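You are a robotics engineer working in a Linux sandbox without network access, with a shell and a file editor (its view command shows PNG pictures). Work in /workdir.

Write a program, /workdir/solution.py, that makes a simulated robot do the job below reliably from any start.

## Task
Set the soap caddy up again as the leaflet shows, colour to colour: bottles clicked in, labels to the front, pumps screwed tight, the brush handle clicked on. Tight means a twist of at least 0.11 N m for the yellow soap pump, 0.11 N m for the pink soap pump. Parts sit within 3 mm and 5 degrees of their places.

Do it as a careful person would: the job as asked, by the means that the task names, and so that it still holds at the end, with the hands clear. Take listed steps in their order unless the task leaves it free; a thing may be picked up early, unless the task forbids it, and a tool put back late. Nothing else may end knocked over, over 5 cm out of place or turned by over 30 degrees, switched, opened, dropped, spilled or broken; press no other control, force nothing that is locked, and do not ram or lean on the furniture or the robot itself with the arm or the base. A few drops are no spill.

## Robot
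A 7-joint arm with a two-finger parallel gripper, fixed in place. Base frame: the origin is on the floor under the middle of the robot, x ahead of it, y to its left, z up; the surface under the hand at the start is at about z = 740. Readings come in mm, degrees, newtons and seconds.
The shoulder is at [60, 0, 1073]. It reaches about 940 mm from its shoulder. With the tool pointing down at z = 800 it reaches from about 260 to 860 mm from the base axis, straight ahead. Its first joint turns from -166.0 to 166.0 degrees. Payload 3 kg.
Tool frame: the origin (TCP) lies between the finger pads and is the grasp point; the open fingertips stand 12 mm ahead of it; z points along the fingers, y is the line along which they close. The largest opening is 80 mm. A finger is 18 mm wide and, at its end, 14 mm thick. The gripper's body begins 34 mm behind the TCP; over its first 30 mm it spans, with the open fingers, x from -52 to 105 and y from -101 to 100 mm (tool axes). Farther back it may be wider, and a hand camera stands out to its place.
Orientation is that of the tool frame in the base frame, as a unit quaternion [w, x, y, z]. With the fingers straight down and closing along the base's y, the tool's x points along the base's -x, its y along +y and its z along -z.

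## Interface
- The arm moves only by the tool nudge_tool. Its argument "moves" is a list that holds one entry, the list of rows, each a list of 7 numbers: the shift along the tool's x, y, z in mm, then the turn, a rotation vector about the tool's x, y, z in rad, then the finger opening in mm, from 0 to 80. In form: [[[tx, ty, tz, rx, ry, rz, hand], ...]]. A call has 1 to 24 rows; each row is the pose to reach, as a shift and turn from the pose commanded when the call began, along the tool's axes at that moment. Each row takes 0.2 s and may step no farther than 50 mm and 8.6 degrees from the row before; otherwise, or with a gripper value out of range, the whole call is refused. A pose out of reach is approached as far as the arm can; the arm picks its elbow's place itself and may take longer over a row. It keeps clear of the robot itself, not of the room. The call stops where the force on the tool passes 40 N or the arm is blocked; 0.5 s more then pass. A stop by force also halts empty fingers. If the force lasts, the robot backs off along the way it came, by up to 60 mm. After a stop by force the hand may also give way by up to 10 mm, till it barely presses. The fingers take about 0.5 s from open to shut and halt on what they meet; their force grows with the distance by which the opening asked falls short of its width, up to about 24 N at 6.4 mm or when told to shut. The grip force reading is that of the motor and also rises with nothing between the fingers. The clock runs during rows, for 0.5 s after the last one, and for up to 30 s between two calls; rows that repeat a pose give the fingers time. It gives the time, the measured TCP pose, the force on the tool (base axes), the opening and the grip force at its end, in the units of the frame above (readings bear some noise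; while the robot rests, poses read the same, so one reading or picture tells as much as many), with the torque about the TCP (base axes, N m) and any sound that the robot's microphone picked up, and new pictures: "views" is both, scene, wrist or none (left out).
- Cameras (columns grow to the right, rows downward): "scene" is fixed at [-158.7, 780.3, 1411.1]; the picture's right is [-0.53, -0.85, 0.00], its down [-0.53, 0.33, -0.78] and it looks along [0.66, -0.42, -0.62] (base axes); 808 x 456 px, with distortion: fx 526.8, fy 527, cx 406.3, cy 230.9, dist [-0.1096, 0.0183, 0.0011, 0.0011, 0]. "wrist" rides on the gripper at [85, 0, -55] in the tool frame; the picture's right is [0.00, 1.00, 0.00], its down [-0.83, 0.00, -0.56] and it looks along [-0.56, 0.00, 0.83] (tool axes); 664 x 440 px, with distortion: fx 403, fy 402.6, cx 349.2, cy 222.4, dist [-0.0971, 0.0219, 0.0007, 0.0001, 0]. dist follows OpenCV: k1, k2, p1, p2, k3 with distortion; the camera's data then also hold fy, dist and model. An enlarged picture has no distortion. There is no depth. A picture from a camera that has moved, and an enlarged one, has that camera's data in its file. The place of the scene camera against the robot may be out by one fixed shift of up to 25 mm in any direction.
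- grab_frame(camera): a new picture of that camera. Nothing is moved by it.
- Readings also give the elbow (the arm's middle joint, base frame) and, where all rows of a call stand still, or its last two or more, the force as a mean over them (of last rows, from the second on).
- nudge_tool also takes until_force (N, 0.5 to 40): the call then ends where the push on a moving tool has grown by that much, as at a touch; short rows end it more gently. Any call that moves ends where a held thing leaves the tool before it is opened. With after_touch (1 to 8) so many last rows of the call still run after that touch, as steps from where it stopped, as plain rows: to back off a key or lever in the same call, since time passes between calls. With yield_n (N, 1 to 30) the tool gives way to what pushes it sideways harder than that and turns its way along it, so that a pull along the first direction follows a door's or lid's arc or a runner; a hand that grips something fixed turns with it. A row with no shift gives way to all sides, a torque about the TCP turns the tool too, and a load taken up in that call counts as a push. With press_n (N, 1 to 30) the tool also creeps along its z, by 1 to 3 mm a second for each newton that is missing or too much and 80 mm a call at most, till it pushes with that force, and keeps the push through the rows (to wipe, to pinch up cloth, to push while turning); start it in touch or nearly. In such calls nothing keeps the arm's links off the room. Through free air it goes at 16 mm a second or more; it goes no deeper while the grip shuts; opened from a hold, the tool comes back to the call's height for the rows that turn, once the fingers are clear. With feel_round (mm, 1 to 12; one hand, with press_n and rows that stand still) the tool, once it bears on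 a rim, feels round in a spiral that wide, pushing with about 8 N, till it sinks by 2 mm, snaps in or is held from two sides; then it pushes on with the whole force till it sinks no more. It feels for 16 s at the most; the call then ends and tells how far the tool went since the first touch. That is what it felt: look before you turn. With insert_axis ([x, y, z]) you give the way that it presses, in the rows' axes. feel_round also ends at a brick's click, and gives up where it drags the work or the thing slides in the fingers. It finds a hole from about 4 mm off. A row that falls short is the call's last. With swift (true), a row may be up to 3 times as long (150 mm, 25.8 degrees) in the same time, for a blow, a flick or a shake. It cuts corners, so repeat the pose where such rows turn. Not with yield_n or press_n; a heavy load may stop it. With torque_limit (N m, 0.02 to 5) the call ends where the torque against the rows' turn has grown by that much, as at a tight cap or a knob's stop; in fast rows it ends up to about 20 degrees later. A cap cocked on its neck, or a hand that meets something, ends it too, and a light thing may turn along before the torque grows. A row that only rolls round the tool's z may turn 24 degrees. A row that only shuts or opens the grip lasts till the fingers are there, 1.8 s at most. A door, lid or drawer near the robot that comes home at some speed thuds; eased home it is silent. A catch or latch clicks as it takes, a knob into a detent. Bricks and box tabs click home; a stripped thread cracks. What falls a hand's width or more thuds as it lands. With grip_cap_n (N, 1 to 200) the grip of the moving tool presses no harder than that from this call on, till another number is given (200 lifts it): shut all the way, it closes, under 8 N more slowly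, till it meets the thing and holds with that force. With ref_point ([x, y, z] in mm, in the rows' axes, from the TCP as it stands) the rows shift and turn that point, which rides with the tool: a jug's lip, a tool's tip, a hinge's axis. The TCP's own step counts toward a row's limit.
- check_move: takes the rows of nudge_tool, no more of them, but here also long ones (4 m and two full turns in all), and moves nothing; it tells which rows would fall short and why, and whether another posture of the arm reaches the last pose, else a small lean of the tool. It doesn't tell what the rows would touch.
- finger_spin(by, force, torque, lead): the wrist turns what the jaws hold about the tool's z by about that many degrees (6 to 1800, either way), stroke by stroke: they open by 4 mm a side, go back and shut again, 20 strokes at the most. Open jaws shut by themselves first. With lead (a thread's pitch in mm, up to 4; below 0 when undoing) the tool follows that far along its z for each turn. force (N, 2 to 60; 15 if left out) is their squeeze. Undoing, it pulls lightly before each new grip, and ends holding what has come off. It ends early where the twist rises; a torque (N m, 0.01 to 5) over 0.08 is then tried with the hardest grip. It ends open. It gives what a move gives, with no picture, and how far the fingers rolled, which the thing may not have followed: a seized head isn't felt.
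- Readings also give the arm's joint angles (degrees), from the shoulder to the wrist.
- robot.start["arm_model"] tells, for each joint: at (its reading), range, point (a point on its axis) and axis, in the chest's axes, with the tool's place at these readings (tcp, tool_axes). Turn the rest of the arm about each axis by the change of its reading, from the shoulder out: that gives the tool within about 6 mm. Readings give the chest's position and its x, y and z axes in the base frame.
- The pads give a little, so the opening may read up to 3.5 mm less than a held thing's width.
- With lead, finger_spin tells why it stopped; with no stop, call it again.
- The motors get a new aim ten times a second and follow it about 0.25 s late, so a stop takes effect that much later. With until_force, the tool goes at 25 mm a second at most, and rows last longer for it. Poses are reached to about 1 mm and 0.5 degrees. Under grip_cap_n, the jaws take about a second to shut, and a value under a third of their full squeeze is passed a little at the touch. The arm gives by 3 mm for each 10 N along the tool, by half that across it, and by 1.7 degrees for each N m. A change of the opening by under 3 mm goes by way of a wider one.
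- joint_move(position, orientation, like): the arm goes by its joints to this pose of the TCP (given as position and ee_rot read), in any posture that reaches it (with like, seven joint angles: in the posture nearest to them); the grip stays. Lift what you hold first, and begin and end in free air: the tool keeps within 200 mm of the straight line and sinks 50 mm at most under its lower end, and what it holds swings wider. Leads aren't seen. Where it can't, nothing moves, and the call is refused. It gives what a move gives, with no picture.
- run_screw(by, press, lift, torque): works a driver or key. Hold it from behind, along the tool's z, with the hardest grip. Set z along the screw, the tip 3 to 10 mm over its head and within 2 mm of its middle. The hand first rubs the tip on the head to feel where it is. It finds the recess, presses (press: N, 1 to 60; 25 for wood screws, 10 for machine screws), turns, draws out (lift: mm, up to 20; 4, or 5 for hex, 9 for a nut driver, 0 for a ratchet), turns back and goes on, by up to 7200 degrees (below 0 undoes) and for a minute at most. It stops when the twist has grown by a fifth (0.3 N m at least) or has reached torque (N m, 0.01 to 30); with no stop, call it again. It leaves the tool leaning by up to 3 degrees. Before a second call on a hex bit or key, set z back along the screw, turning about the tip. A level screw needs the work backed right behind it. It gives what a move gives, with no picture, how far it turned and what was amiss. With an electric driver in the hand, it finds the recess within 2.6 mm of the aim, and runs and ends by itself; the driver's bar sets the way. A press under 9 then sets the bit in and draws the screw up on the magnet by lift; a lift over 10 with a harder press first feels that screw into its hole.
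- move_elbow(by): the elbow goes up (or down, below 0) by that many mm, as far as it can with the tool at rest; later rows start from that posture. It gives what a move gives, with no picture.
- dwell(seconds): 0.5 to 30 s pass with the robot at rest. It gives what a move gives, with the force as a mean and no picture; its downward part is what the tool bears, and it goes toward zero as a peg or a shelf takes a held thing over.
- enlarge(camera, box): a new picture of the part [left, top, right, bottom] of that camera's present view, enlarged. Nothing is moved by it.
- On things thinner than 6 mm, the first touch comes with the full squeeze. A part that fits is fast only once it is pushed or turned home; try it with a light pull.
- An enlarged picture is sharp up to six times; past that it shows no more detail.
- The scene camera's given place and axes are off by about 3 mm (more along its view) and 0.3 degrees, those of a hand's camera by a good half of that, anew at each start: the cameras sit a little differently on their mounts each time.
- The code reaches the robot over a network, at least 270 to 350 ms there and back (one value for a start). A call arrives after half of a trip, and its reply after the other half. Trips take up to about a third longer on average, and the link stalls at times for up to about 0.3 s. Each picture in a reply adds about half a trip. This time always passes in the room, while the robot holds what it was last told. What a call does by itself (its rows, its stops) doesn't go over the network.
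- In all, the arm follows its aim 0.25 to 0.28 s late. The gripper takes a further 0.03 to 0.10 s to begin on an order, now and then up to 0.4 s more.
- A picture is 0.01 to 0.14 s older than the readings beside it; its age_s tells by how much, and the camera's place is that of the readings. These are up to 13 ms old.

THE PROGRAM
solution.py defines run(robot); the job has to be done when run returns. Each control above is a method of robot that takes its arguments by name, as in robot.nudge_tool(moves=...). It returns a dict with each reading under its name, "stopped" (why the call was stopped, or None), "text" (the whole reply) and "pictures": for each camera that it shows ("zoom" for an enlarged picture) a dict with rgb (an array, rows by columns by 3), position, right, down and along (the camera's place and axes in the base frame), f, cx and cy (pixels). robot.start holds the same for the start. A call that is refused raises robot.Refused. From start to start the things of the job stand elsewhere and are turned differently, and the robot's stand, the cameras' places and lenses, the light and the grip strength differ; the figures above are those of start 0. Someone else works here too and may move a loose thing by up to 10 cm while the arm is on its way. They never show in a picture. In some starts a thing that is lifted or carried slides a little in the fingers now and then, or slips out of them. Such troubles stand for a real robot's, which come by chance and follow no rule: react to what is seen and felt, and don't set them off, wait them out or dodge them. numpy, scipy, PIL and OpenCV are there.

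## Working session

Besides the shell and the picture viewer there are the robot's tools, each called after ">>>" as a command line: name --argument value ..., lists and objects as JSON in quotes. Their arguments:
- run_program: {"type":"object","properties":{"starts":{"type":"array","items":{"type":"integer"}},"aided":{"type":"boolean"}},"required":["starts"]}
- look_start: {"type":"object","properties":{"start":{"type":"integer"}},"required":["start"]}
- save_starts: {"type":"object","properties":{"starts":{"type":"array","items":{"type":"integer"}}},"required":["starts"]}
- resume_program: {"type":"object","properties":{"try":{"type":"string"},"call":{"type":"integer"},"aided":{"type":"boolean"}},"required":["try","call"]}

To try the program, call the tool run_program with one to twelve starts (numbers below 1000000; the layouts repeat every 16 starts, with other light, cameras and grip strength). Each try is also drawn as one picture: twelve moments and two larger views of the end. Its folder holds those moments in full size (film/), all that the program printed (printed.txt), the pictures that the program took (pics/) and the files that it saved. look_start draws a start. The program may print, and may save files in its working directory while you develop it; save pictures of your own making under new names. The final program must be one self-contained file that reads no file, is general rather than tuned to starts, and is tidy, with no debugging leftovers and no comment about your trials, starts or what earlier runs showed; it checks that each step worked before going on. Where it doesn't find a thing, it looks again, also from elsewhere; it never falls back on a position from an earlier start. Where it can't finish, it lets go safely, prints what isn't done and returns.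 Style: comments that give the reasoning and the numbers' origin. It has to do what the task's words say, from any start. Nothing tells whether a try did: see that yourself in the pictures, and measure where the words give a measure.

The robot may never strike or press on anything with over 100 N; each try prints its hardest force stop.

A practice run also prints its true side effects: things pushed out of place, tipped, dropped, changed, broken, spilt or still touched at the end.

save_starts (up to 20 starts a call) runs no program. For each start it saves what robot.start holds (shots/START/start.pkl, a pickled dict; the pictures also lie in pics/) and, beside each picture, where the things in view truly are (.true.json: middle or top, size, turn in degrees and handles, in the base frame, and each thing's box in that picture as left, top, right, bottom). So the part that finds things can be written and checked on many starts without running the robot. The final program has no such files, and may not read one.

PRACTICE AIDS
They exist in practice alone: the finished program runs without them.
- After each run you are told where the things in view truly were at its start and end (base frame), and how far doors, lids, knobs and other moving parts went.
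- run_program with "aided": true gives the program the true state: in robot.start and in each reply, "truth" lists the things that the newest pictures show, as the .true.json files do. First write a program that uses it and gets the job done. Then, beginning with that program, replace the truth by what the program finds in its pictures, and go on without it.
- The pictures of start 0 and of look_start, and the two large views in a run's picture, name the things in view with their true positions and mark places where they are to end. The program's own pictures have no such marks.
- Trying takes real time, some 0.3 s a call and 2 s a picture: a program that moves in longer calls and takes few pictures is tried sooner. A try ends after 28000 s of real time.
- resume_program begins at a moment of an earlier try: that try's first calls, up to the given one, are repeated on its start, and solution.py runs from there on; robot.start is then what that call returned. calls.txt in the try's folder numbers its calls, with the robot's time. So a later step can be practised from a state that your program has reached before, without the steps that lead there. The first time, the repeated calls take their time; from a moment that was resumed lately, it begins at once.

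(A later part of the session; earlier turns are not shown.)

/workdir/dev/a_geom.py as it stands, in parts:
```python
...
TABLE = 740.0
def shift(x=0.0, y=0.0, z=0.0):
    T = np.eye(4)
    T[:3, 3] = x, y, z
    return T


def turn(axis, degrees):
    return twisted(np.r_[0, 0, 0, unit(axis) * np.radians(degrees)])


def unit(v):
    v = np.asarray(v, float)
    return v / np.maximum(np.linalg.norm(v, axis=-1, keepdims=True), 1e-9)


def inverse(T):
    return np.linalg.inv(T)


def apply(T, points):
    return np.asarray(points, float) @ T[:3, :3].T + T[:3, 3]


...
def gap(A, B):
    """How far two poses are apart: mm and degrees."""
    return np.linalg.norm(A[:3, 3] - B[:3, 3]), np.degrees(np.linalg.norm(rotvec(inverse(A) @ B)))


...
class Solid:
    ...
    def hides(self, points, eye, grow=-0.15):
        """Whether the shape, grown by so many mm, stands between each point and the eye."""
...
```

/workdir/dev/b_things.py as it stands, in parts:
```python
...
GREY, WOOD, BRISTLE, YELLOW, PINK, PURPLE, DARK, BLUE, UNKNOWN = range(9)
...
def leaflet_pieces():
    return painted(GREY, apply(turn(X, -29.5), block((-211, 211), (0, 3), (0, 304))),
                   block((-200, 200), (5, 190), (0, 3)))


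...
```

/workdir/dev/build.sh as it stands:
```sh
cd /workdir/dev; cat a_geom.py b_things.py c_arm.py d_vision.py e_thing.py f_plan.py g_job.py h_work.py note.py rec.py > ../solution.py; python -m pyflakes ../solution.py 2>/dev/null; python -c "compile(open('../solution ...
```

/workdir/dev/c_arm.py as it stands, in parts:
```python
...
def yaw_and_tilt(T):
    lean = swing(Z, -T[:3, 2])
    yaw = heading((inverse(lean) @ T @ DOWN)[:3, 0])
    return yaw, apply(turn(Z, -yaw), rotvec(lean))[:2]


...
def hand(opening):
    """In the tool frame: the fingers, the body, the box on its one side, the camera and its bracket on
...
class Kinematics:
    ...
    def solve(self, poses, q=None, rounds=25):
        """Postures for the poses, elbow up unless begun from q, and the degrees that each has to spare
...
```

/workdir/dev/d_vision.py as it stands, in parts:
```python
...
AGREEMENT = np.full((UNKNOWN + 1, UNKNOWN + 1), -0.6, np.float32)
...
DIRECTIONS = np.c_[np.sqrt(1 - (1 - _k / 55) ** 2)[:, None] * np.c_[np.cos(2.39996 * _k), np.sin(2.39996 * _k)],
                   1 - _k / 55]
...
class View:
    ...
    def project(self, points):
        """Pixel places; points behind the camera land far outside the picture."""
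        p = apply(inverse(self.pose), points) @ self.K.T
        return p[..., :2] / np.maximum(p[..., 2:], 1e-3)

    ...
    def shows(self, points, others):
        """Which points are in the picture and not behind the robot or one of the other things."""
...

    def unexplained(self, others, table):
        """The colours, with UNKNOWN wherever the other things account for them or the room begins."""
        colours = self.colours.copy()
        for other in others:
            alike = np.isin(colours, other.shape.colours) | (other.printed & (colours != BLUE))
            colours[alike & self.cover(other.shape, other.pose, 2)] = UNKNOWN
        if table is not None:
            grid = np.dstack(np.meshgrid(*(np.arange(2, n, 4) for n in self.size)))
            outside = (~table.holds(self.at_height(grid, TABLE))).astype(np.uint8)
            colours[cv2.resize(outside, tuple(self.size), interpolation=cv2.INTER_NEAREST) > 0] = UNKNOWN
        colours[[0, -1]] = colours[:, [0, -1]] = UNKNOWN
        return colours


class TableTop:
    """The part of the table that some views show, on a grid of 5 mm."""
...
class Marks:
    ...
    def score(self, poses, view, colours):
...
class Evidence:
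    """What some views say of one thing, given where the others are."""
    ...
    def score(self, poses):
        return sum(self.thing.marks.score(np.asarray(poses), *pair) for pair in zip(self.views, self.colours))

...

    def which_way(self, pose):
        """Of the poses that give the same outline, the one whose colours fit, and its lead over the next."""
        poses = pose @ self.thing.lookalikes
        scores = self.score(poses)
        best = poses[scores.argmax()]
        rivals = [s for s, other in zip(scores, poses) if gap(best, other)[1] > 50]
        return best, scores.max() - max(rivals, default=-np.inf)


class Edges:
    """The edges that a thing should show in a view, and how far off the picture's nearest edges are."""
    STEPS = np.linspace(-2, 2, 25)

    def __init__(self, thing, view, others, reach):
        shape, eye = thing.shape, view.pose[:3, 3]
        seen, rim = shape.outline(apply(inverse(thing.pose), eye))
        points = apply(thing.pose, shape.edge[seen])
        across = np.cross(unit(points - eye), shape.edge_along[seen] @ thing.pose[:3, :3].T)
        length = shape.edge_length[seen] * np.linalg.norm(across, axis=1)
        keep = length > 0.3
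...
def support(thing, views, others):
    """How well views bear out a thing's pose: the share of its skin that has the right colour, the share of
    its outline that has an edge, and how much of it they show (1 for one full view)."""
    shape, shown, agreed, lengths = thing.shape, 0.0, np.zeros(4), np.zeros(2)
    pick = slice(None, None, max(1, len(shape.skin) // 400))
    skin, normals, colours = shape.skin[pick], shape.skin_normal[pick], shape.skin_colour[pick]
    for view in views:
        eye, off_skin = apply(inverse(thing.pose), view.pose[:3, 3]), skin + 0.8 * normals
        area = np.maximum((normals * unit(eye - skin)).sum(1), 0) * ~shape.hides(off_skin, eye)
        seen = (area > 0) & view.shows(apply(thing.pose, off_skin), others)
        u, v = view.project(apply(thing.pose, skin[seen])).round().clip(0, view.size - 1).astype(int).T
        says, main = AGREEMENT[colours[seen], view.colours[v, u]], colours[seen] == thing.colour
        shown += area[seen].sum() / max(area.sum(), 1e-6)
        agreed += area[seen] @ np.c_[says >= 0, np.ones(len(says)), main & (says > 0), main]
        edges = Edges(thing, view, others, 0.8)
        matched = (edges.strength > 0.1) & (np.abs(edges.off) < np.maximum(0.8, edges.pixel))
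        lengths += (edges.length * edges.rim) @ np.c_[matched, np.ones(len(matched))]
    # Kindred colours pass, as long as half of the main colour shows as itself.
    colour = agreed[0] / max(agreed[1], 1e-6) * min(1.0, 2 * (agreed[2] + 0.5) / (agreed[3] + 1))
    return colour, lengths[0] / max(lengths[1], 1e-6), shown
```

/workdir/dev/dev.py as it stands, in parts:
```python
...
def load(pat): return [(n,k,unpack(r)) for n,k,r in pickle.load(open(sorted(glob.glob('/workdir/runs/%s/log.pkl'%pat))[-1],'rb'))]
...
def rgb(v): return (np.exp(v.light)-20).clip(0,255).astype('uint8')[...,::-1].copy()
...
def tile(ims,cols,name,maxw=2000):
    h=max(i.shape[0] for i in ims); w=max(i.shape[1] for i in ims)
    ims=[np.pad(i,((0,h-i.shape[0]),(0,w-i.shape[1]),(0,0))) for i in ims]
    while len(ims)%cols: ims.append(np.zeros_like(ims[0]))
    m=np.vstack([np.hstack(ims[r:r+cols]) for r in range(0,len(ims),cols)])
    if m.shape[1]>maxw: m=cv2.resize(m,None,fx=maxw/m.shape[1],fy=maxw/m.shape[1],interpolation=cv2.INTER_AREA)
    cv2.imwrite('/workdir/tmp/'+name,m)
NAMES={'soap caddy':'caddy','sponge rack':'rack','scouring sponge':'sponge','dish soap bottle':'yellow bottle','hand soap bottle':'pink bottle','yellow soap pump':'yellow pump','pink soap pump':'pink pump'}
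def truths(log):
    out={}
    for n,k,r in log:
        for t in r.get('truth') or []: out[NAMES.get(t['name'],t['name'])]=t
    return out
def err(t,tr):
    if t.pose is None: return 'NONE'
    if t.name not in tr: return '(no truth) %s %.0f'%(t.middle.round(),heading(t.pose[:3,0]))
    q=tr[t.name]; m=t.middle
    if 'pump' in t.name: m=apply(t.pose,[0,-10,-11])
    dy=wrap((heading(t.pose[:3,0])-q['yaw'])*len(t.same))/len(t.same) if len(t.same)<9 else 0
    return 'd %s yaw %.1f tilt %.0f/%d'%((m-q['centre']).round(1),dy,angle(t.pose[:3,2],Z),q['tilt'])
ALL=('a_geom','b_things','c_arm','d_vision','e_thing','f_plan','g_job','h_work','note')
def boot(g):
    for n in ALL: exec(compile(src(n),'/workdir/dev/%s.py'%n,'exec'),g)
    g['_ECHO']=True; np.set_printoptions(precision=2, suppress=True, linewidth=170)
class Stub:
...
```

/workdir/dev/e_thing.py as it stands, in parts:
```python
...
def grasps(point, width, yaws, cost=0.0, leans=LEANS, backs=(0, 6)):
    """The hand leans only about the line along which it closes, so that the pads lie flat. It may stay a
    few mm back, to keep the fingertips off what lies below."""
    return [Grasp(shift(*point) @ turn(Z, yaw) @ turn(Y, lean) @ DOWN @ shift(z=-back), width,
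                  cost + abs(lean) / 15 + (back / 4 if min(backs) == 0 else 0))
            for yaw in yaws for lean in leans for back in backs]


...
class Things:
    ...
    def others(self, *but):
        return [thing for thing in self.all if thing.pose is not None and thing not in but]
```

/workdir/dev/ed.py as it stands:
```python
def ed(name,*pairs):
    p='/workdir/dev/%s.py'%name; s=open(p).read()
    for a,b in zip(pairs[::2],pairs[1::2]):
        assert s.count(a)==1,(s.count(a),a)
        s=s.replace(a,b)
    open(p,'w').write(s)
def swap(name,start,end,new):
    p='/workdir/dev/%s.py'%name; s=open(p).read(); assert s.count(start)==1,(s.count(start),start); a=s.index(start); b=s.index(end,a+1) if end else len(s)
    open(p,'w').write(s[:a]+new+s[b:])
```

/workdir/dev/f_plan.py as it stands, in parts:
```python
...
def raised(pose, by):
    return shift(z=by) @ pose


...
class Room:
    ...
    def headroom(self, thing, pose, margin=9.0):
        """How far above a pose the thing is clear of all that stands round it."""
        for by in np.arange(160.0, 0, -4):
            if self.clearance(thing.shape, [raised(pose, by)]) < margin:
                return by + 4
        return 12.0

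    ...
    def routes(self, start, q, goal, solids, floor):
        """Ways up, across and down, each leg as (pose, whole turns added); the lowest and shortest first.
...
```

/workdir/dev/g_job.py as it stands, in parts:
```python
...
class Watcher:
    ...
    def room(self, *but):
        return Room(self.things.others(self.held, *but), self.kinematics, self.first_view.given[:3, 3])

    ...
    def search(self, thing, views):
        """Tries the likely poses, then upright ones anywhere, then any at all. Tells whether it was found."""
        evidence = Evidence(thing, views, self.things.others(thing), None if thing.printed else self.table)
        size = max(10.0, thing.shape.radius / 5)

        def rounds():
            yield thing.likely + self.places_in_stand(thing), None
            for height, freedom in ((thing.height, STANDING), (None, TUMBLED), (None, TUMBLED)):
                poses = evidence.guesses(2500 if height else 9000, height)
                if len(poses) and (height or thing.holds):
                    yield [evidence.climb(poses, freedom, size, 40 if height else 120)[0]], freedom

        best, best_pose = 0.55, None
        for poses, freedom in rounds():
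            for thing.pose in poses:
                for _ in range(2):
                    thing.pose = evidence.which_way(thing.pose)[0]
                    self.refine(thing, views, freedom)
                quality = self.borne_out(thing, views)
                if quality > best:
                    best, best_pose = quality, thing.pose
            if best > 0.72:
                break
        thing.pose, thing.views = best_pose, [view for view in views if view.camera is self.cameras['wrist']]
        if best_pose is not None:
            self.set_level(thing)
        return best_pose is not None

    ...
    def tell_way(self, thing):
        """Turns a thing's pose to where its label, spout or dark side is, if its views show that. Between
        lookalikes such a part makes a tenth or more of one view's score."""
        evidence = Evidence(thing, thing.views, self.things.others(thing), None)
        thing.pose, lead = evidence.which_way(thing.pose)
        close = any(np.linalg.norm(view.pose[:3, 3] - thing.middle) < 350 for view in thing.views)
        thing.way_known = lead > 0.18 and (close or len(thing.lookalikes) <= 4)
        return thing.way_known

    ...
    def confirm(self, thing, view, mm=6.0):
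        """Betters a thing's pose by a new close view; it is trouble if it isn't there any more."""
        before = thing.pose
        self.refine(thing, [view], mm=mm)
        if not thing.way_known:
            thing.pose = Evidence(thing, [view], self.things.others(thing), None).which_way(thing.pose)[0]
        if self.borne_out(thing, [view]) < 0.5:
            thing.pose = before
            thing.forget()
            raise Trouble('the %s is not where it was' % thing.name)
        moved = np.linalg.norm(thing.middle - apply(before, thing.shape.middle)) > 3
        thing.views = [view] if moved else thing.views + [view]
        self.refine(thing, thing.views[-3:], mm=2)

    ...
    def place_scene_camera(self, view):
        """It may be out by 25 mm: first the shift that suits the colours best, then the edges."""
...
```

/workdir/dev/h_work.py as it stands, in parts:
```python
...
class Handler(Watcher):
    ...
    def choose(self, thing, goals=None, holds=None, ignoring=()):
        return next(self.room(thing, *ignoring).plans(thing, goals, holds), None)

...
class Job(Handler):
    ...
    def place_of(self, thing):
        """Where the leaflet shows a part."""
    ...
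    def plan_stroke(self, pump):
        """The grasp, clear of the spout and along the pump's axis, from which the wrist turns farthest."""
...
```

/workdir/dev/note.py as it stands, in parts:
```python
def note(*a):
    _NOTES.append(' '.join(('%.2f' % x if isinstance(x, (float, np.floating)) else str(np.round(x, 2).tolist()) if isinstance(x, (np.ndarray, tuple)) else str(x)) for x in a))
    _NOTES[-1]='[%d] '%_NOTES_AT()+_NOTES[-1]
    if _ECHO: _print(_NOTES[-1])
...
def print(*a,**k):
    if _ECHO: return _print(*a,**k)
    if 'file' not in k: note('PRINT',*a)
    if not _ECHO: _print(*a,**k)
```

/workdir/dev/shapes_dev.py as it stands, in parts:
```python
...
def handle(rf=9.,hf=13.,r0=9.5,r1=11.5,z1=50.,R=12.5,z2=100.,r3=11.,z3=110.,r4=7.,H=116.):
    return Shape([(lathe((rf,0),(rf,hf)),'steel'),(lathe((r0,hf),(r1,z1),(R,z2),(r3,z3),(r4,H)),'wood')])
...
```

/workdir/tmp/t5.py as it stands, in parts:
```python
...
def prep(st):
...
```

View /workdir/start0/pics/000_scene.png

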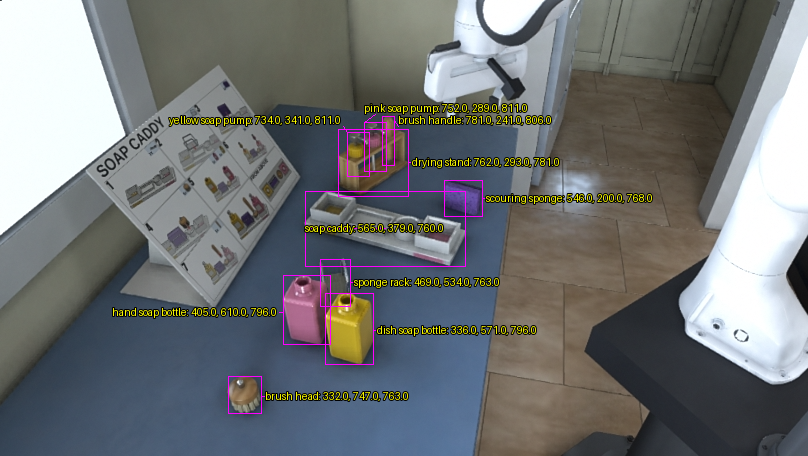

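```bash
cd /workdir/dev; export OMP_NUM_THREADS=1 OPENBLAS_NUM_THREADS=1
cat > ../tmp/p1.py <<'EOF'
exec(open('/workdir/dev/ed.py').read())
swap('d_vision','''
    def which_way(self, pose):''','''

class Edges:''','')
ed('d_vision','''        seen = (area > 0) & view.shows(apply(thing.pose, off_skin), others)
        u, v = view.project(apply(thing.pose, skin[seen])).round().clip(0, view.size - 1).astype(int).T
        says, main = AGREEMENT[colours[seen], view.colours[v, u]], colours[seen] == thing.colour
''','''        found = view.colours_at(apply(thing.pose, off_skin), others)
        seen = (area > 0) & (found != UNKNOWN)
        says, main = AGREEMENT[colours[seen], found[seen]], colours[seen] == thing.colour
''','''    def unexplained(self, others, table):''','''    def colours_at(self, points, others):
        u, v = self.project(points).round().clip(0, self.size - 1).astype(int).T
        return np.where(self.shows(points, others), self.colours[v, u], UNKNOWN)

    def unexplained(self, others, table):''')
open('/workdir/dev/d_vision.py','a').write('''

def which_way(thing, views, others):
    """Of the poses that give the same outline, the one that has the telling part (label, spout, dark side or
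    colour marks) in the right place, and its lead over the next. A full view of that part counts 1, and one
    of a place where it is not -1; so a label is also found on the one side that no view shows."""
    shape, poses = thing.shape, thing.pose @ thing.lookalikes
    if len(poses) == 1:
        return thing.pose, np.inf
    telling = (shape.skin_colour != thing.colour) & (np.hypot(*shape.skin.T[:2]) > 13)
    normals, colours = shape.skin_normal[telling], shape.skin_colour[telling]
    points, scores = shape.skin[telling] + 0.5 * normals, np.zeros(len(poses))
    for view in views:
        found = view.colours_at(np.vstack([apply(pose, points) for pose in poses]), others).reshape(len(poses), -1)
        for k, pose in enumerate(poses):
            eye = apply(inverse(pose), view.pose[:3, 3])
            area = np.maximum((normals * unit(eye - points)).sum(1), 0) * ~shape.hides(points, eye)
            scores[k] += area @ np.select([found[k] == colours, found[k] == UNKNOWN], [1, 0], -1)
    scores /= np.maximum(normals @ DIRECTIONS.T, 0).sum(0).max()
    best = poses[scores.argmax()]
    return best, scores.max() - max(s for s, pose in zip(scores, poses) if gap(best, pose)[1] > 50)
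''')
ed('g_job','thing.pose = evidence.which_way(thing.pose)[0]','thing.pose = which_way(thing, views, self.things.others(thing))[0]',
'''        """Turns a thing's pose to where its label, spout or dark side is, if its views show that. Between
        lookalikes such a part makes a tenth or more of one view's score."""
        evidence = Evidence(thing, thing.views, self.things.others(thing), None)
        thing.pose, lead = evidence.which_way(thing.pose)
''','''        """Turns a thing's pose to where its label, spout or dark side is, if its views show that. A spout is
        too thin to be told from afar."""
        thing.pose, lead = which_way(thing, thing.views, self.things.others(thing))
        note('way', thing.name, lead)
''','lead > 0.18','lead > 0.3',
'thing.pose = Evidence(thing, [view], self.things.others(thing), None).which_way(thing.pose)[0]','thing.pose = which_way(thing, thing.views + [view], self.things.others(thing))[0]')
EOF
python ../tmp/p1.py
cat > ../tmp/t8.py <<'EOF'
exec(open('/workdir/tmp/t5.py').read().split("if __name__")[0])
for st in sys.argv[1:]:
    J,views,scene,tr=prep(st); t=time.time()
    for th in J.things.all: J.search(th,views)
    print(st,'%.0f s'%(time.time()-t))
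    for th in J.things.all:
        if th.pose is None: print('  NONE',th.name)
        elif len(th.lookalikes)>1:
            th.pose,lead=which_way(th,views,J.things.others(th)); print('  %-14s lead %.2f'%(th.name,lead),err(th,tr))
EOF
python ../tmp/t8.py 96 97 98 99 > ../tmp/o1.txt & python ../tmp/t8.py 100 101 102 103 > ../tmp/o2.txt; wait; cat ../tmp/o1.txt ../tmp/o2.txt
```

```text
96 11 s
  NONE leaflet
  caddy          lead 4.47 d [0.9 1.1 1. ] yaw -0.2 tilt 0/0
  yellow bottle  lead 0.51 d [1.5 0.7 0. ] yaw 0.0 tilt 0/0
  pink bottle    lead 0.39 d [0.9 0.4 0. ] yaw 0.6 tilt 0/0
  sponge         lead 0.89 d [0.9 2.7 0. ] yaw -0.2 tilt 0/0
  yellow pump    lead 0.42 d [ 0.6  2.1 -1.1] yaw -3.3 tilt 1/0
  pink pump      lead 1.80 d [ 0.7  2.1 -1.7] yaw -0.3 tilt 1/0
97 13 s
  caddy          lead 6.04 d [-1.9 -0.3  1. ] yaw -0.3 tilt 0/0
  yellow bottle  lead 0.70 d [-1.6 -0.8  0. ] yaw 0.3 tilt 0/0
  pink bottle    lead 0.43 d [-1.5 -0.2  0. ] yaw 0.2 tilt 0/0
  sponge         lead 0.25 d [-1.5  1.1  0. ] yaw -0.4 tilt 0/0
  yellow pump    lead 1.23 d [-2.8  2.3  0. ] yaw 4.9 tilt 0/3
  pink pump      lead 1.94 d [-1.9  1.3  0.4] yaw -1.1 tilt 0/0
98 11 s
  caddy          lead 5.61 d [4.1 0.8 1. ] yaw 0.1 tilt 0/0
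  yellow bottle  lead 0.18 d [2.9 2.9 0. ] yaw -0.1 tilt 0/0
  pink bottle    lead 0.49 d [3.1 2.4 0. ] yaw 0.2 tilt 0/0
  sponge         lead 1.21 d [ 3.7 -0.   0. ] yaw 0.4 tilt 0/0
  yellow pump    lead 1.34 d [ 5.9  0.6 -0.3] yaw -2.3 tilt 1/0
  pink pump      lead 2.20 d [ 6.4  0.9 -0.2] yaw -1.5 tilt 1/0
99 11 s
  caddy          lead 6.27 d [-2.3  0.8  1. ] yaw 0.3 tilt 0/0
  yellow bottle  lead 0.01 d [-2.3  1.2  0. ] yaw -90.6 tilt 0/0
  pink bottle    lead 0.31 d [-2.9  0.4  0. ] yaw 0.4 tilt 0/0
  sponge         lead 0.27 d [-1.9  1.5  0. ] yaw -0.4 tilt 0/0
  yellow pump    lead 1.09 d [-2.2  1.5  0.3] yaw -1.3 tilt 0/0
  pink pump      lead 1.98 d [-1.7  0.8  0.4] yaw 0.2 tilt 1/0
100 12 s
  caddy          lead 3.56 d [ 0.2 -1.1  1. ] yaw 0.5 tilt 0/0
  yellow bottle  lead 0.08 d [-0.1 -1.8  0. ] yaw -2.1 tilt 0/0
  pink bottle    lead 0.00 d [-0.1 -1.7  0. ] yaw -0.3 tilt 0/0
  sponge         lead 0.71 d [-0.5 -0.1  0. ] yaw -0.4 tilt 0/0
  yellow pump    lead 1.96 d [-0.2 -0.3 -0.2] yaw -0.2 tilt 0/0
  pink pump      lead 1.20 d [ 0.1 -0.1  0.3] yaw -0.2 tilt 0/0
101 12 s
  caddy          lead 4.60 d [ 2.4 -0.4  1. ] yaw -0.6 tilt 0/0
  yellow bottle  lead 0.00 d [2.4 0.  0. ] yaw -88.6 tilt 0/0
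  pink bottle    lead 0.16 d [ 2.5 -0.1  0. ] yaw 1.1 tilt 0/0
  sponge         lead 0.76 d [ 3.5 -1.2  0. ] yaw -0.7 tilt 0/0
  yellow pump    lead 1.78 d [ 2.9 -0.9  0.5] yaw -1.3 tilt 1/0
  pink pump      lead 2.91 d [ 3.7 -1.1  0.1] yaw -2.6 tilt 1/0
102 11 s
  caddy          lead 5.75 d [0.3 1.3 1. ] yaw -0.0 tilt 0/0
  yellow bottle  lead 0.18 d [-0.9  2.7  0. ] yaw -0.3 tilt 0/0
  pink bottle    lead 0.59 d [-1.1  2.   0. ] yaw 0.6 tilt 0/0
  sponge         lead 0.52 d [-2.4  2.6  0. ] yaw 0.5 tilt 0/0
  yellow pump    lead 2.27 d [-0.1  2.3 -3.3] yaw -0.5 tilt 0/0
  pink pump      lead 1.85 d [ 0.1  3.  -2.2] yaw -1.6 tilt 0/0
103 13 s
  caddy          lead 4.41 d [ 0.6 -2.2  1. ] yaw -0.1 tilt 0/0
  yellow bottle  lead 0.24 d [ 0.7 -2.4  0. ] yaw 0.7 tilt 0/0
  pink bottle    lead 0.27 d [ 1.  -2.9  0. ] yaw 0.1 tilt 0/0
  sponge         lead 0.71 d [-1.2 -1.9  0. ] yaw -0.4 tilt 0/0
  yellow pump    lead 0.37 d [  1.4 -14.3  -9.6] yaw 56.8 tilt 99/101
  pink pump      lead 1.10 d [ 0.  -2.4 -0.9] yaw 1.1 tilt 1/0
```

```bash
cd /workdir/dev; export OMP_NUM_THREADS=1 OPENBLAS_NUM_THREADS=1
cat > ../tmp/t9.py <<'EOF'
exec(open('/workdir/tmp/t5.py').read().split("if __name__")[0])
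ims=[]
for st in ['102','98','101']:
    J,views,scene,tr=prep(st); L=J.things.leaflet; J.search(L,views); [J.search(t,views) for t in J.things.all[1:5]]; J.place_scene_camera(scene)
    # ortho on table plane in leaflet frame
    g=np.dstack([*np.meshgrid(np.arange(-300,300.),np.arange(300,-60.,-1)),np.full((360,600),2.)])
    for v in [scene,views[0],views[-1]]:
        uv=v.project(apply(L.pose,g)).clip(-9,9999).astype(np.float32); im=cv2.remap(rgb(v),uv,None,cv2.INTER_LINEAR)
        for x in range(0,600,50): cv2.line(im,(x,0),(x,360),(0,0,255) if x==300 else (0,255,255),1)
        for y in range(0,360,50): cv2.line(im,(0,y),(600,y),(0,0,255) if y==300 else (0,255,255),1)
        ims.append(im)
tile(ims,3,'t9.png',1500)
EOF
python ../tmp/t9.py
```

```text
(no output)
```

View /workdir/tmp/t9.png

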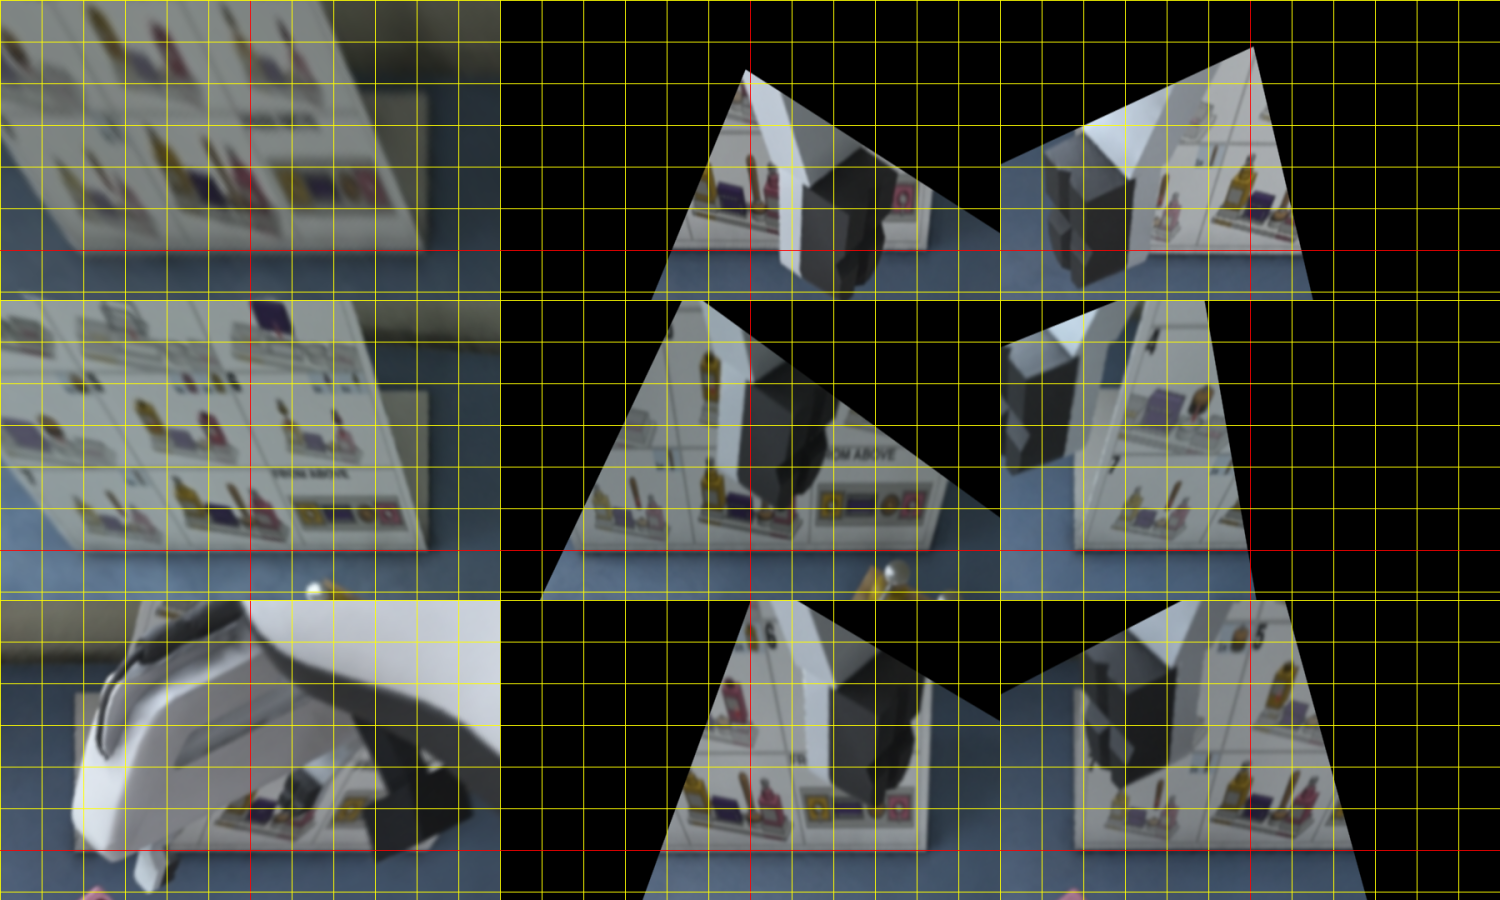

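```bash
cd /workdir/dev; export OMP_NUM_THREADS=1 OPENBLAS_NUM_THREADS=1
sed -i 's/block((-200, 200), (5, 190), (0, 3))/block((-211, 211), (0, 190), (0, 3))/' b_things.py
python ../tmp/t8.py 96 | head -3
python - <<'EOF'
import json
for t in json.load(open('/workdir/shots/7/pics/000_scene.true.json')) if isinstance(json.load(open('/workdir/shots/7/pics/000_scene.true.json')),list) else json.load(open('/workdir/shots/7/pics/000_scene.true.json')).items(): print(t)
EOF
python - <<'EOF'
import json
for s in range(16):
    names=set()
    for c in ('scene','wrist'):
        d=json.load(open('/workdir/shots/%d/pics/000_%s.true.json'%(s,c))); d=d if isinstance(d,list) else d['things']
        names|={t['name'] for t in d}
    print(s,len(names))
EOF
```

```text
96 11 s
  caddy          lead 4.49 d [0.9 1.1 1. ] yaw -0.2 tilt 0/0
  yellow bottle  lead 0.50 d [1.6 0.7 0. ] yaw -0.0 tilt 0/0
('time_s', 0.0)
('things', [{'name': 'soap caddy', 'centre': [531.0, 301.0, 760.0], 'size': [310.0, 100.0, 40.0], 'yaw': -26.0, 'tilt': 0, 'foot_top_z': [740.0, 780.0], 'box': [306, 184, 449, 295]}, {'name': 'sponge rack', 'centre': [501.0, 105.0, 763.0], 'size': [76.0, 46.0, 46.0], 'yaw': -28.0, 'tilt': 0, 'foot_top_z': [740.0, 786.0], 'box': [317, 295, 361, 341]}, {'name': 'scouring sponge', 'centre': [846.0, 161.0, 768.0], 'size': [74.0, 27.0, 56.0], 'yaw': -171.0, 'tilt': 0, 'foot_top_z': [740.0, 796.0], 'box': [501, 307, 546, 333]}, {'name': 'brush head', 'centre': [364.0, 602.0, 763.0], 'size': [42.0, 42.0, 47.0], 'yaw': 0.0, 'tilt': 0, 'foot_top_z': [740.0, 787.0], 'box': [328, 113, 347, 133]}, {'name': 'dish soap bottle', 'centre': [286.0, 427.0, 796.0], 'size': [54.0, 54.0, 112.0], 'yaw': -6.0, 'tilt': 0, 'foot_top_z': [740.0, 852.0], 'box': [269, 140, 300, 187]}, {'name': 'yellow soap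 pump', 'centre': [573.0, 134.0, 772.0], 'size': [34.0, 54.0, 118.0], 'yaw': 84.0, 'tilt': 101, 'foot_top_z': [730.0, 813.0], 'box': [349, 294, 408, 318]}, {'name': 'hand soap bottle', 'centre': [401.0, 480.0, 796.0], 'size': [54.0, 54.0, 112.0], 'yaw': 79.0, 'tilt': 0, 'foot_top_z': [740.0, 852.0], 'box': [320, 129, 354, 177]}, {'name': 'pink soap pump', 'centre': [733.0, 19.0, 811.0], 'size': [34.0, 54.0, 118.0], 'yaw': -26.0, 'tilt': 0, 'foot_top_z': [752.0, 870.0], 'box': [447, 352, 470, 380]}, {'name': 'brush handle', 'centre': [787.0, 5.0, 806.0], 'size': [25.0, 25.0, 116.0], 'yaw': -26.0, 'tilt': 0, 'foot_top_z': [748.0, 864.0], 'box': [475, 374, 498, 405]}, {'name': 'drying stand', 'centre': [737.0, 29.0, 781.0], 'size': [170.0, 70.0, 82.0], 'yaw': -26.0, 'tilt': 0, 'foot_top_z': [740.0, 822.0], 'box': [406, 329, 511, 426]}])
0 10
1 9
2 9
3 10
4 10
5 10
6 10
7 10
8 9
9 9
10 9
11 10
12 9
13 9
14 9
15 9
```

```bash
cd /workdir/dev; export OMP_NUM_THREADS=1 OPENBLAS_NUM_THREADS=1
cat > ../tmp/t10.py <<'EOF'
exec(open('/workdir/dev/dev.py').read()); boot(globals())
def setup(s):
    start=pickle.load(open('/workdir/shots/%d/start.pkl'%s,'rb')); J=Job(Stub(start)); tr={}
    for c in ('scene','wrist'):
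        for t in json.load(open('/workdir/shots/%d/pics/000_%s.true.json'%(s,c)))['things']: tr[NAMES.get(t['name'],t['name'])]=t
    if s<8: tr.update(truths(load('024_start%d'%(96+s))))
    for th in J.things.all[1:]:
        if th.name in tr and tr[th.name]['tilt']<10:
            q=tr[th.name]; R=turn(Z,q['yaw']); m=np.array([0,-10,-11]) if 'pump' in th.name else th.shape.middle
            th.pose=shift(*(q['centre']-apply(R,m)))@R
            if 'pump' not in th.name: th.pose[2,3]=th.height
        else: print('  missing',th.name)
    J.table=TableTop([J.first_view])
    if not J.search(J.things.leaflet,[J.first_view]): print('  no leaflet')
    return J
if __name__=='__main__':
  for s in map(int,sys.argv[1:]):
    print('layout',s); J=setup(s); T=J.things; out=[]
    def go(th,goals,holds=None):
        if th.pose is None: return
        t=time.time(); p=J.choose(th,goals,holds)
        if not p: out.append('%s NONE(%.0fs)'%(th.name,time.time()-t))
        else:
            out.append('%s %.1f/%.0f°%s'%(th.name[:8],p.cost,np.degrees(np.linalg.norm(yaw_and_tilt(p.grasp.pose)[1])),'(%.0fs)'%(time.time()-t) if time.time()-t>2 else ''))
            if goals is not None:
                J.held=th; room=J.room(); a=raised(th.pose,room.headroom(th,th.pose))@p.grasp.pose; b=raised(p.goal,room.headroom(th,p.goal))@p.grasp.pose
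                q=J.kinematics.solve([a])[0][0]; r=next(room.routes(a,q,b,[(hand(p.grasp.width),np.eye(4)),(th.shape,inverse(p.grasp.pose))],TABLE+15),None); J.held=None
                if r is None: out.append('NOROUTE')
        if goals is not None: th.pose=p.goal if p else goals[0]
    for th in (T.rack,T.sponge,T.head,*T.bottles.values()): go(th,J.place_of(th)@th.same)
    for pump,b in zip(T.pumps.values(),T.bottles.values()):
        go(pump,[raised(J.place_of(pump),8)@turn(Z,180)])
        if pump.pose is None: pump.pose=raised(J.place_of(pump),8)@turn(Z,180)
        left=900; bys=[]
        while left>0:
            try: _,g,by=J.plan_stroke(pump)
            except Trouble: bys.append(0); break
            by=min(by,left); left-=by; bys.append(by); pump.pose=raised(pump.pose,-by*THREAD_SINK)@turn(Z,-by)
        out.append(str(bys)); pump.pose=J.place_of(pump)
        holds = [g for z, cost in ((78, 0), (68, 0.5), (84, 1)) for g in grasps((0, 0, z), 54, range(0, 360, 90), cost, leans=(38, -38, 46, -46, 54, -54, 62, -62), backs=(14, 20, 26))]
        go(b,None,holds)
    go(T.handle,J.place_of(T.handle)@T.handle.same)
    print('  ','; '.join(out))
EOF
python ../tmp/t10.py 0 1 2 3 4 5 6 7 > ../tmp/o1.txt 2>&1 & python ../tmp/t10.py 8 9 10 11 12 13 14 15 > ../tmp/o2.txt 2>&1; wait; cat ../tmp/o1.txt ../tmp/o2.txt
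```

```text
layout 0
  no leaflet
   rack 0.2/0°; sponge 2.5/0°; brush he 4.1/10°(8s); yellow b 0.4/0°; pink bot 0.4/0°; yellow p 1.6/0°; [180, 180, 180, 180, 180]; yellow b 4.2/46°; pink pum 1.6/0°; [180, 180, 180, 180, 180]; pink bot 4.2/46°; brush ha 0.0/0°
layout 1
  no leaflet
   rack 2.6/10°; sponge 2.9/0°; brush he 2.6/0°(7s); yellow b 0.1/0°; pink bot 0.0/0°; yellow p 1.5/0°; [180, 180, 180, 180, 180]; yellow b 4.2/46°; pink pum 1.8/0°; [180, 180, 180, 180, 180]; pink bot 4.3/38°; brush ha 1.1/10°
layout 2
   rack 0.9/0°; sponge 2.6/0°; brush he 2.5/0°(7s); yellow b 1.1/0°; pink bot 0.2/0°; yellow p 2.4/0°; [180, 180, 180, 180, 180]; yellow b 4.2/46°; pink pum 1.6/0°; [180, 180, 180, 180, 180]; pink bot 4.2/46°; brush ha 0.0/0°
layout 3
  no leaflet
   rack 6.2/45°; sponge 2.8/0°; brush he 4.2/10°(6s); yellow b 1.5/10°; pink bot 0.2/0°; yellow p 3.1/0°; [180, 180, 180, 180, 180]; yellow b 4.2/46°; pink pum 1.7/0°; [180, 180, 180, 180, 180]; pink bot 4.2/46°; brush ha 0.0/0°
layout 4
  no leaflet
   rack 0.1/0°; sponge 2.9/0°; brush he 2.5/0°(9s); yellow bottle NONE(0s); pink bot 1.0/10°; yellow p 1.6/0°; [180, 180, 180, 180, 180]; yellow b 6.6/62°; pink pum 1.6/0°; [180, 180, 180, 180, 180]; pink bot 4.2/46°; brush ha 0.0/0°
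layout 5
  no leaflet
   rack 7.4/45°; sponge 2.9/0°; brush he 2.9/0°(6s); yellow b 0.1/0°; pink bot 1.8/20°; yellow p 1.5/0°; [180, 180, 180, 180, 180]; yellow b 4.2/46°; pink pum 3.5/0°; [180, 180, 180, 180, 180]; pink bot 5.1/46°; brush ha 0.3/0°
layout 6
  no leaflet
   rack 3.5/20°; sponge 6.9/20°; brush he 2.5/0°(10s); yellow b 0.6/0°; pink bot 0.2/0°; yellow p 1.6/0°; [180, 180, 180, 180, 180]; yellow b 4.2/46°; pink pum 1.7/0°; [180, 180, 180, 180, 180]; pink bot 4.2/46°; brush ha 0.0/0°
layout 7
  missing yellow pump
  no leaflet
   rack 0.1/0°; sponge 4.4/10°; brush he 2.6/0°(6s); yellow b 0.0/0°; pink bot 0.2/0°; [180, 180, 180, 180, 180]; yellow b 4.2/46°; pink pum 1.8/0°; [180, 180, 180, 180, 180]; pink bot 4.2/46°; brush ha 0.0/0°
layout 8
  missing drying stand
   rack 0.0/0°; sponge 3.9/0°; brush he 2.6/0°(7s); yellow b 0.4/0°; pink bot 0.3/0°; yellow p 1.4/10°; [180, 180, 180, 180, 180]; yellow b 4.2/46°; pink pum 0.5/0°; [180, 180, 180, 180, 180]; pink bot 4.2/46°; brush ha 0.0/0°
layout 9
  missing drying stand
  no leaflet
   rack 0.0/0°; sponge 2.7/0°; brush he 2.7/0°(5s); yellow b 0.2/0°; pink bot 0.3/0°; yellow p 1.2/10°; [180, 180, 180, 180, 180]; yellow b 5.1/46°; pink pum 2.7/20°; [180, 180, 180, 180, 180]; pink bot 5.1/46°; brush ha 3.2/32°
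layout 10
  missing drying stand
  no leaflet
   rack 0.0/0°; sponge 2.8/0°; brush he 2.5/0°(9s); yellow b 0.1/0°; pink bot 0.1/0°; yellow p 1.0/10°; [180, 180, 180, 180, 180]; yellow b 4.2/46°; pink pum 0.3/0°; [180, 180, 180, 180, 180]; pink bot 4.2/46°; brush ha 0.0/0°
layout 11
   rack 0.0/0°; sponge 2.5/0°; brush he 2.5/0°(11s); yellow b 3.0/20°; pink bot 0.3/0°; yellow p 1.8/0°; [180, 180, 180, 180, 180]; yellow b 5.1/46°; pink pum 1.9/0°; [180, 180, 180, 180, 180]; pink bot 5.1/46°; brush ha 0.0/0°
layout 12
  missing drying stand
   rack 0.8/10°; sponge 2.6/0°; brush he 2.5/0°(10s); yellow b 3.3/20°; pink bot 0.0/0°; yellow p 1.3/10°; [180, 180, 180, 180, 180]; yellow b 5.1/46°; pink pum 0.4/0°; [180, 180, 180, 180, 180]; pink bot 4.2/46°; brush ha 0.2/0°
layout 13
  missing drying stand
   rack 0.1/0°; sponge 3.3/0°; brush he 2.5/0°(9s); yellow b 0.1/0°; pink bot 0.3/0°; yellow p 1.1/10°; [180, 180, 180, 180, 180]; yellow b 4.2/46°; pink pum 0.4/0°; [180, 180, 180, 180, 180]; pink bot 4.2/46°; brush ha 0.0/0°
layout 14
  missing drying stand
  no leaflet
   rack 2.7/20°; sponge 2.5/0°; brush he 2.5/0°(10s); yellow b 0.3/0°; pink bot 0.3/0°; yellow p 1.4/10°; [180, 180, 180, 180, 180]; yellow b 4.2/46°; pink pum 0.6/0°; [180, 180, 180, 180, 180]; pink bot 5.1/46°; brush ha 0.0/0°
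layout 15
  missing drying stand
   rack 1.8/10°; sponge 2.6/0°; brush he 3.0/0°(11s); yellow b 0.4/0°; pink bot 0.1/0°; yellow p 1.2/10°; [180, 180, 180, 180, 180]; yellow b 4.2/46°; pink pum 1.3/10°; [180, 180, 180, 180, 180]; pink bot 4.2/46°; brush ha 1.7/20°
```

```bash
cd /workdir/dev; bash build.sh; wc -l ../solution.py
```

```text
1820 ../solution.py
```

>>> run_program --starts '[0]' --aided true

```text
start 0: the program ran to its end; ended at 1828 s after 1174 calls; force stops 0; side effects: none; picture: runs/025_start0/film.png
truly, at the start (base frame, mm): soap caddy middle [565.0, 379.0, 760.0], turned -144.0 degrees; sponge rack middle [469.0, 534.0, 763.0], turned 162.0 degrees; scouring sponge middle [546.0, 200.0, 768.0], turned -149.0 degrees; brush head middle [332.0, 747.0, 763.0], turned -2.0 degrees; dish soap bottle middle [336.0, 571.0, 796.0], turned 39.0 degrees; yellow soap pump middle [734.0, 341.0, 811.0], turned -70.0 degrees; hand soap bottle middle [405.0, 610.0, 796.0], turned 44.0 degrees; pink soap pump middle [752.0, 289.0, 811.0], turned -70.0 degrees; brush handle middle [781.0, 241.0, 806.0], turned -70.0 degrees; drying stand middle [762.0, 293.0, 781.0], turned -70.0 degrees
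truly, at the end (base frame, mm): soap caddy middle [565.0, 379.0, 760.0], turned -145.0 degrees; sponge rack middle [589.0, 396.0, 777.0], turned -144.0 degrees; scouring sponge middle [590.0, 397.0, 786.0], turned -144.0 degrees; brush head middle [524.0, 349.0, 777.0], turned -36.0 degrees; dish soap bottle middle [657.0, 444.0, 810.0], turned -146.0 degrees; yellow soap pump middle [651.0, 453.0, 841.0], turned -146.0 degrees; hand soap bottle middle [473.0, 313.0, 810.0], turned -146.0 degrees; pink soap pump middle [467.0, 322.0, 841.0], turned -146.0 degrees; brush handle middle [524.0, 349.0, 848.0], turned -69.0 degrees; drying stand middle [761.0, 293.0, 781.0], turned -70.0 degrees; leaflet middle [753.0, 659.0, 873.0], turned -44.0 degrees
rack in place: the thing slipped out of the fingers
brush head in place: the brush head does not go into its place
the brush head is not where it was
brush handle clicked in place: the thing slipped out of the fingers
The caddy is set up.
calls 1174 cpu 106
```

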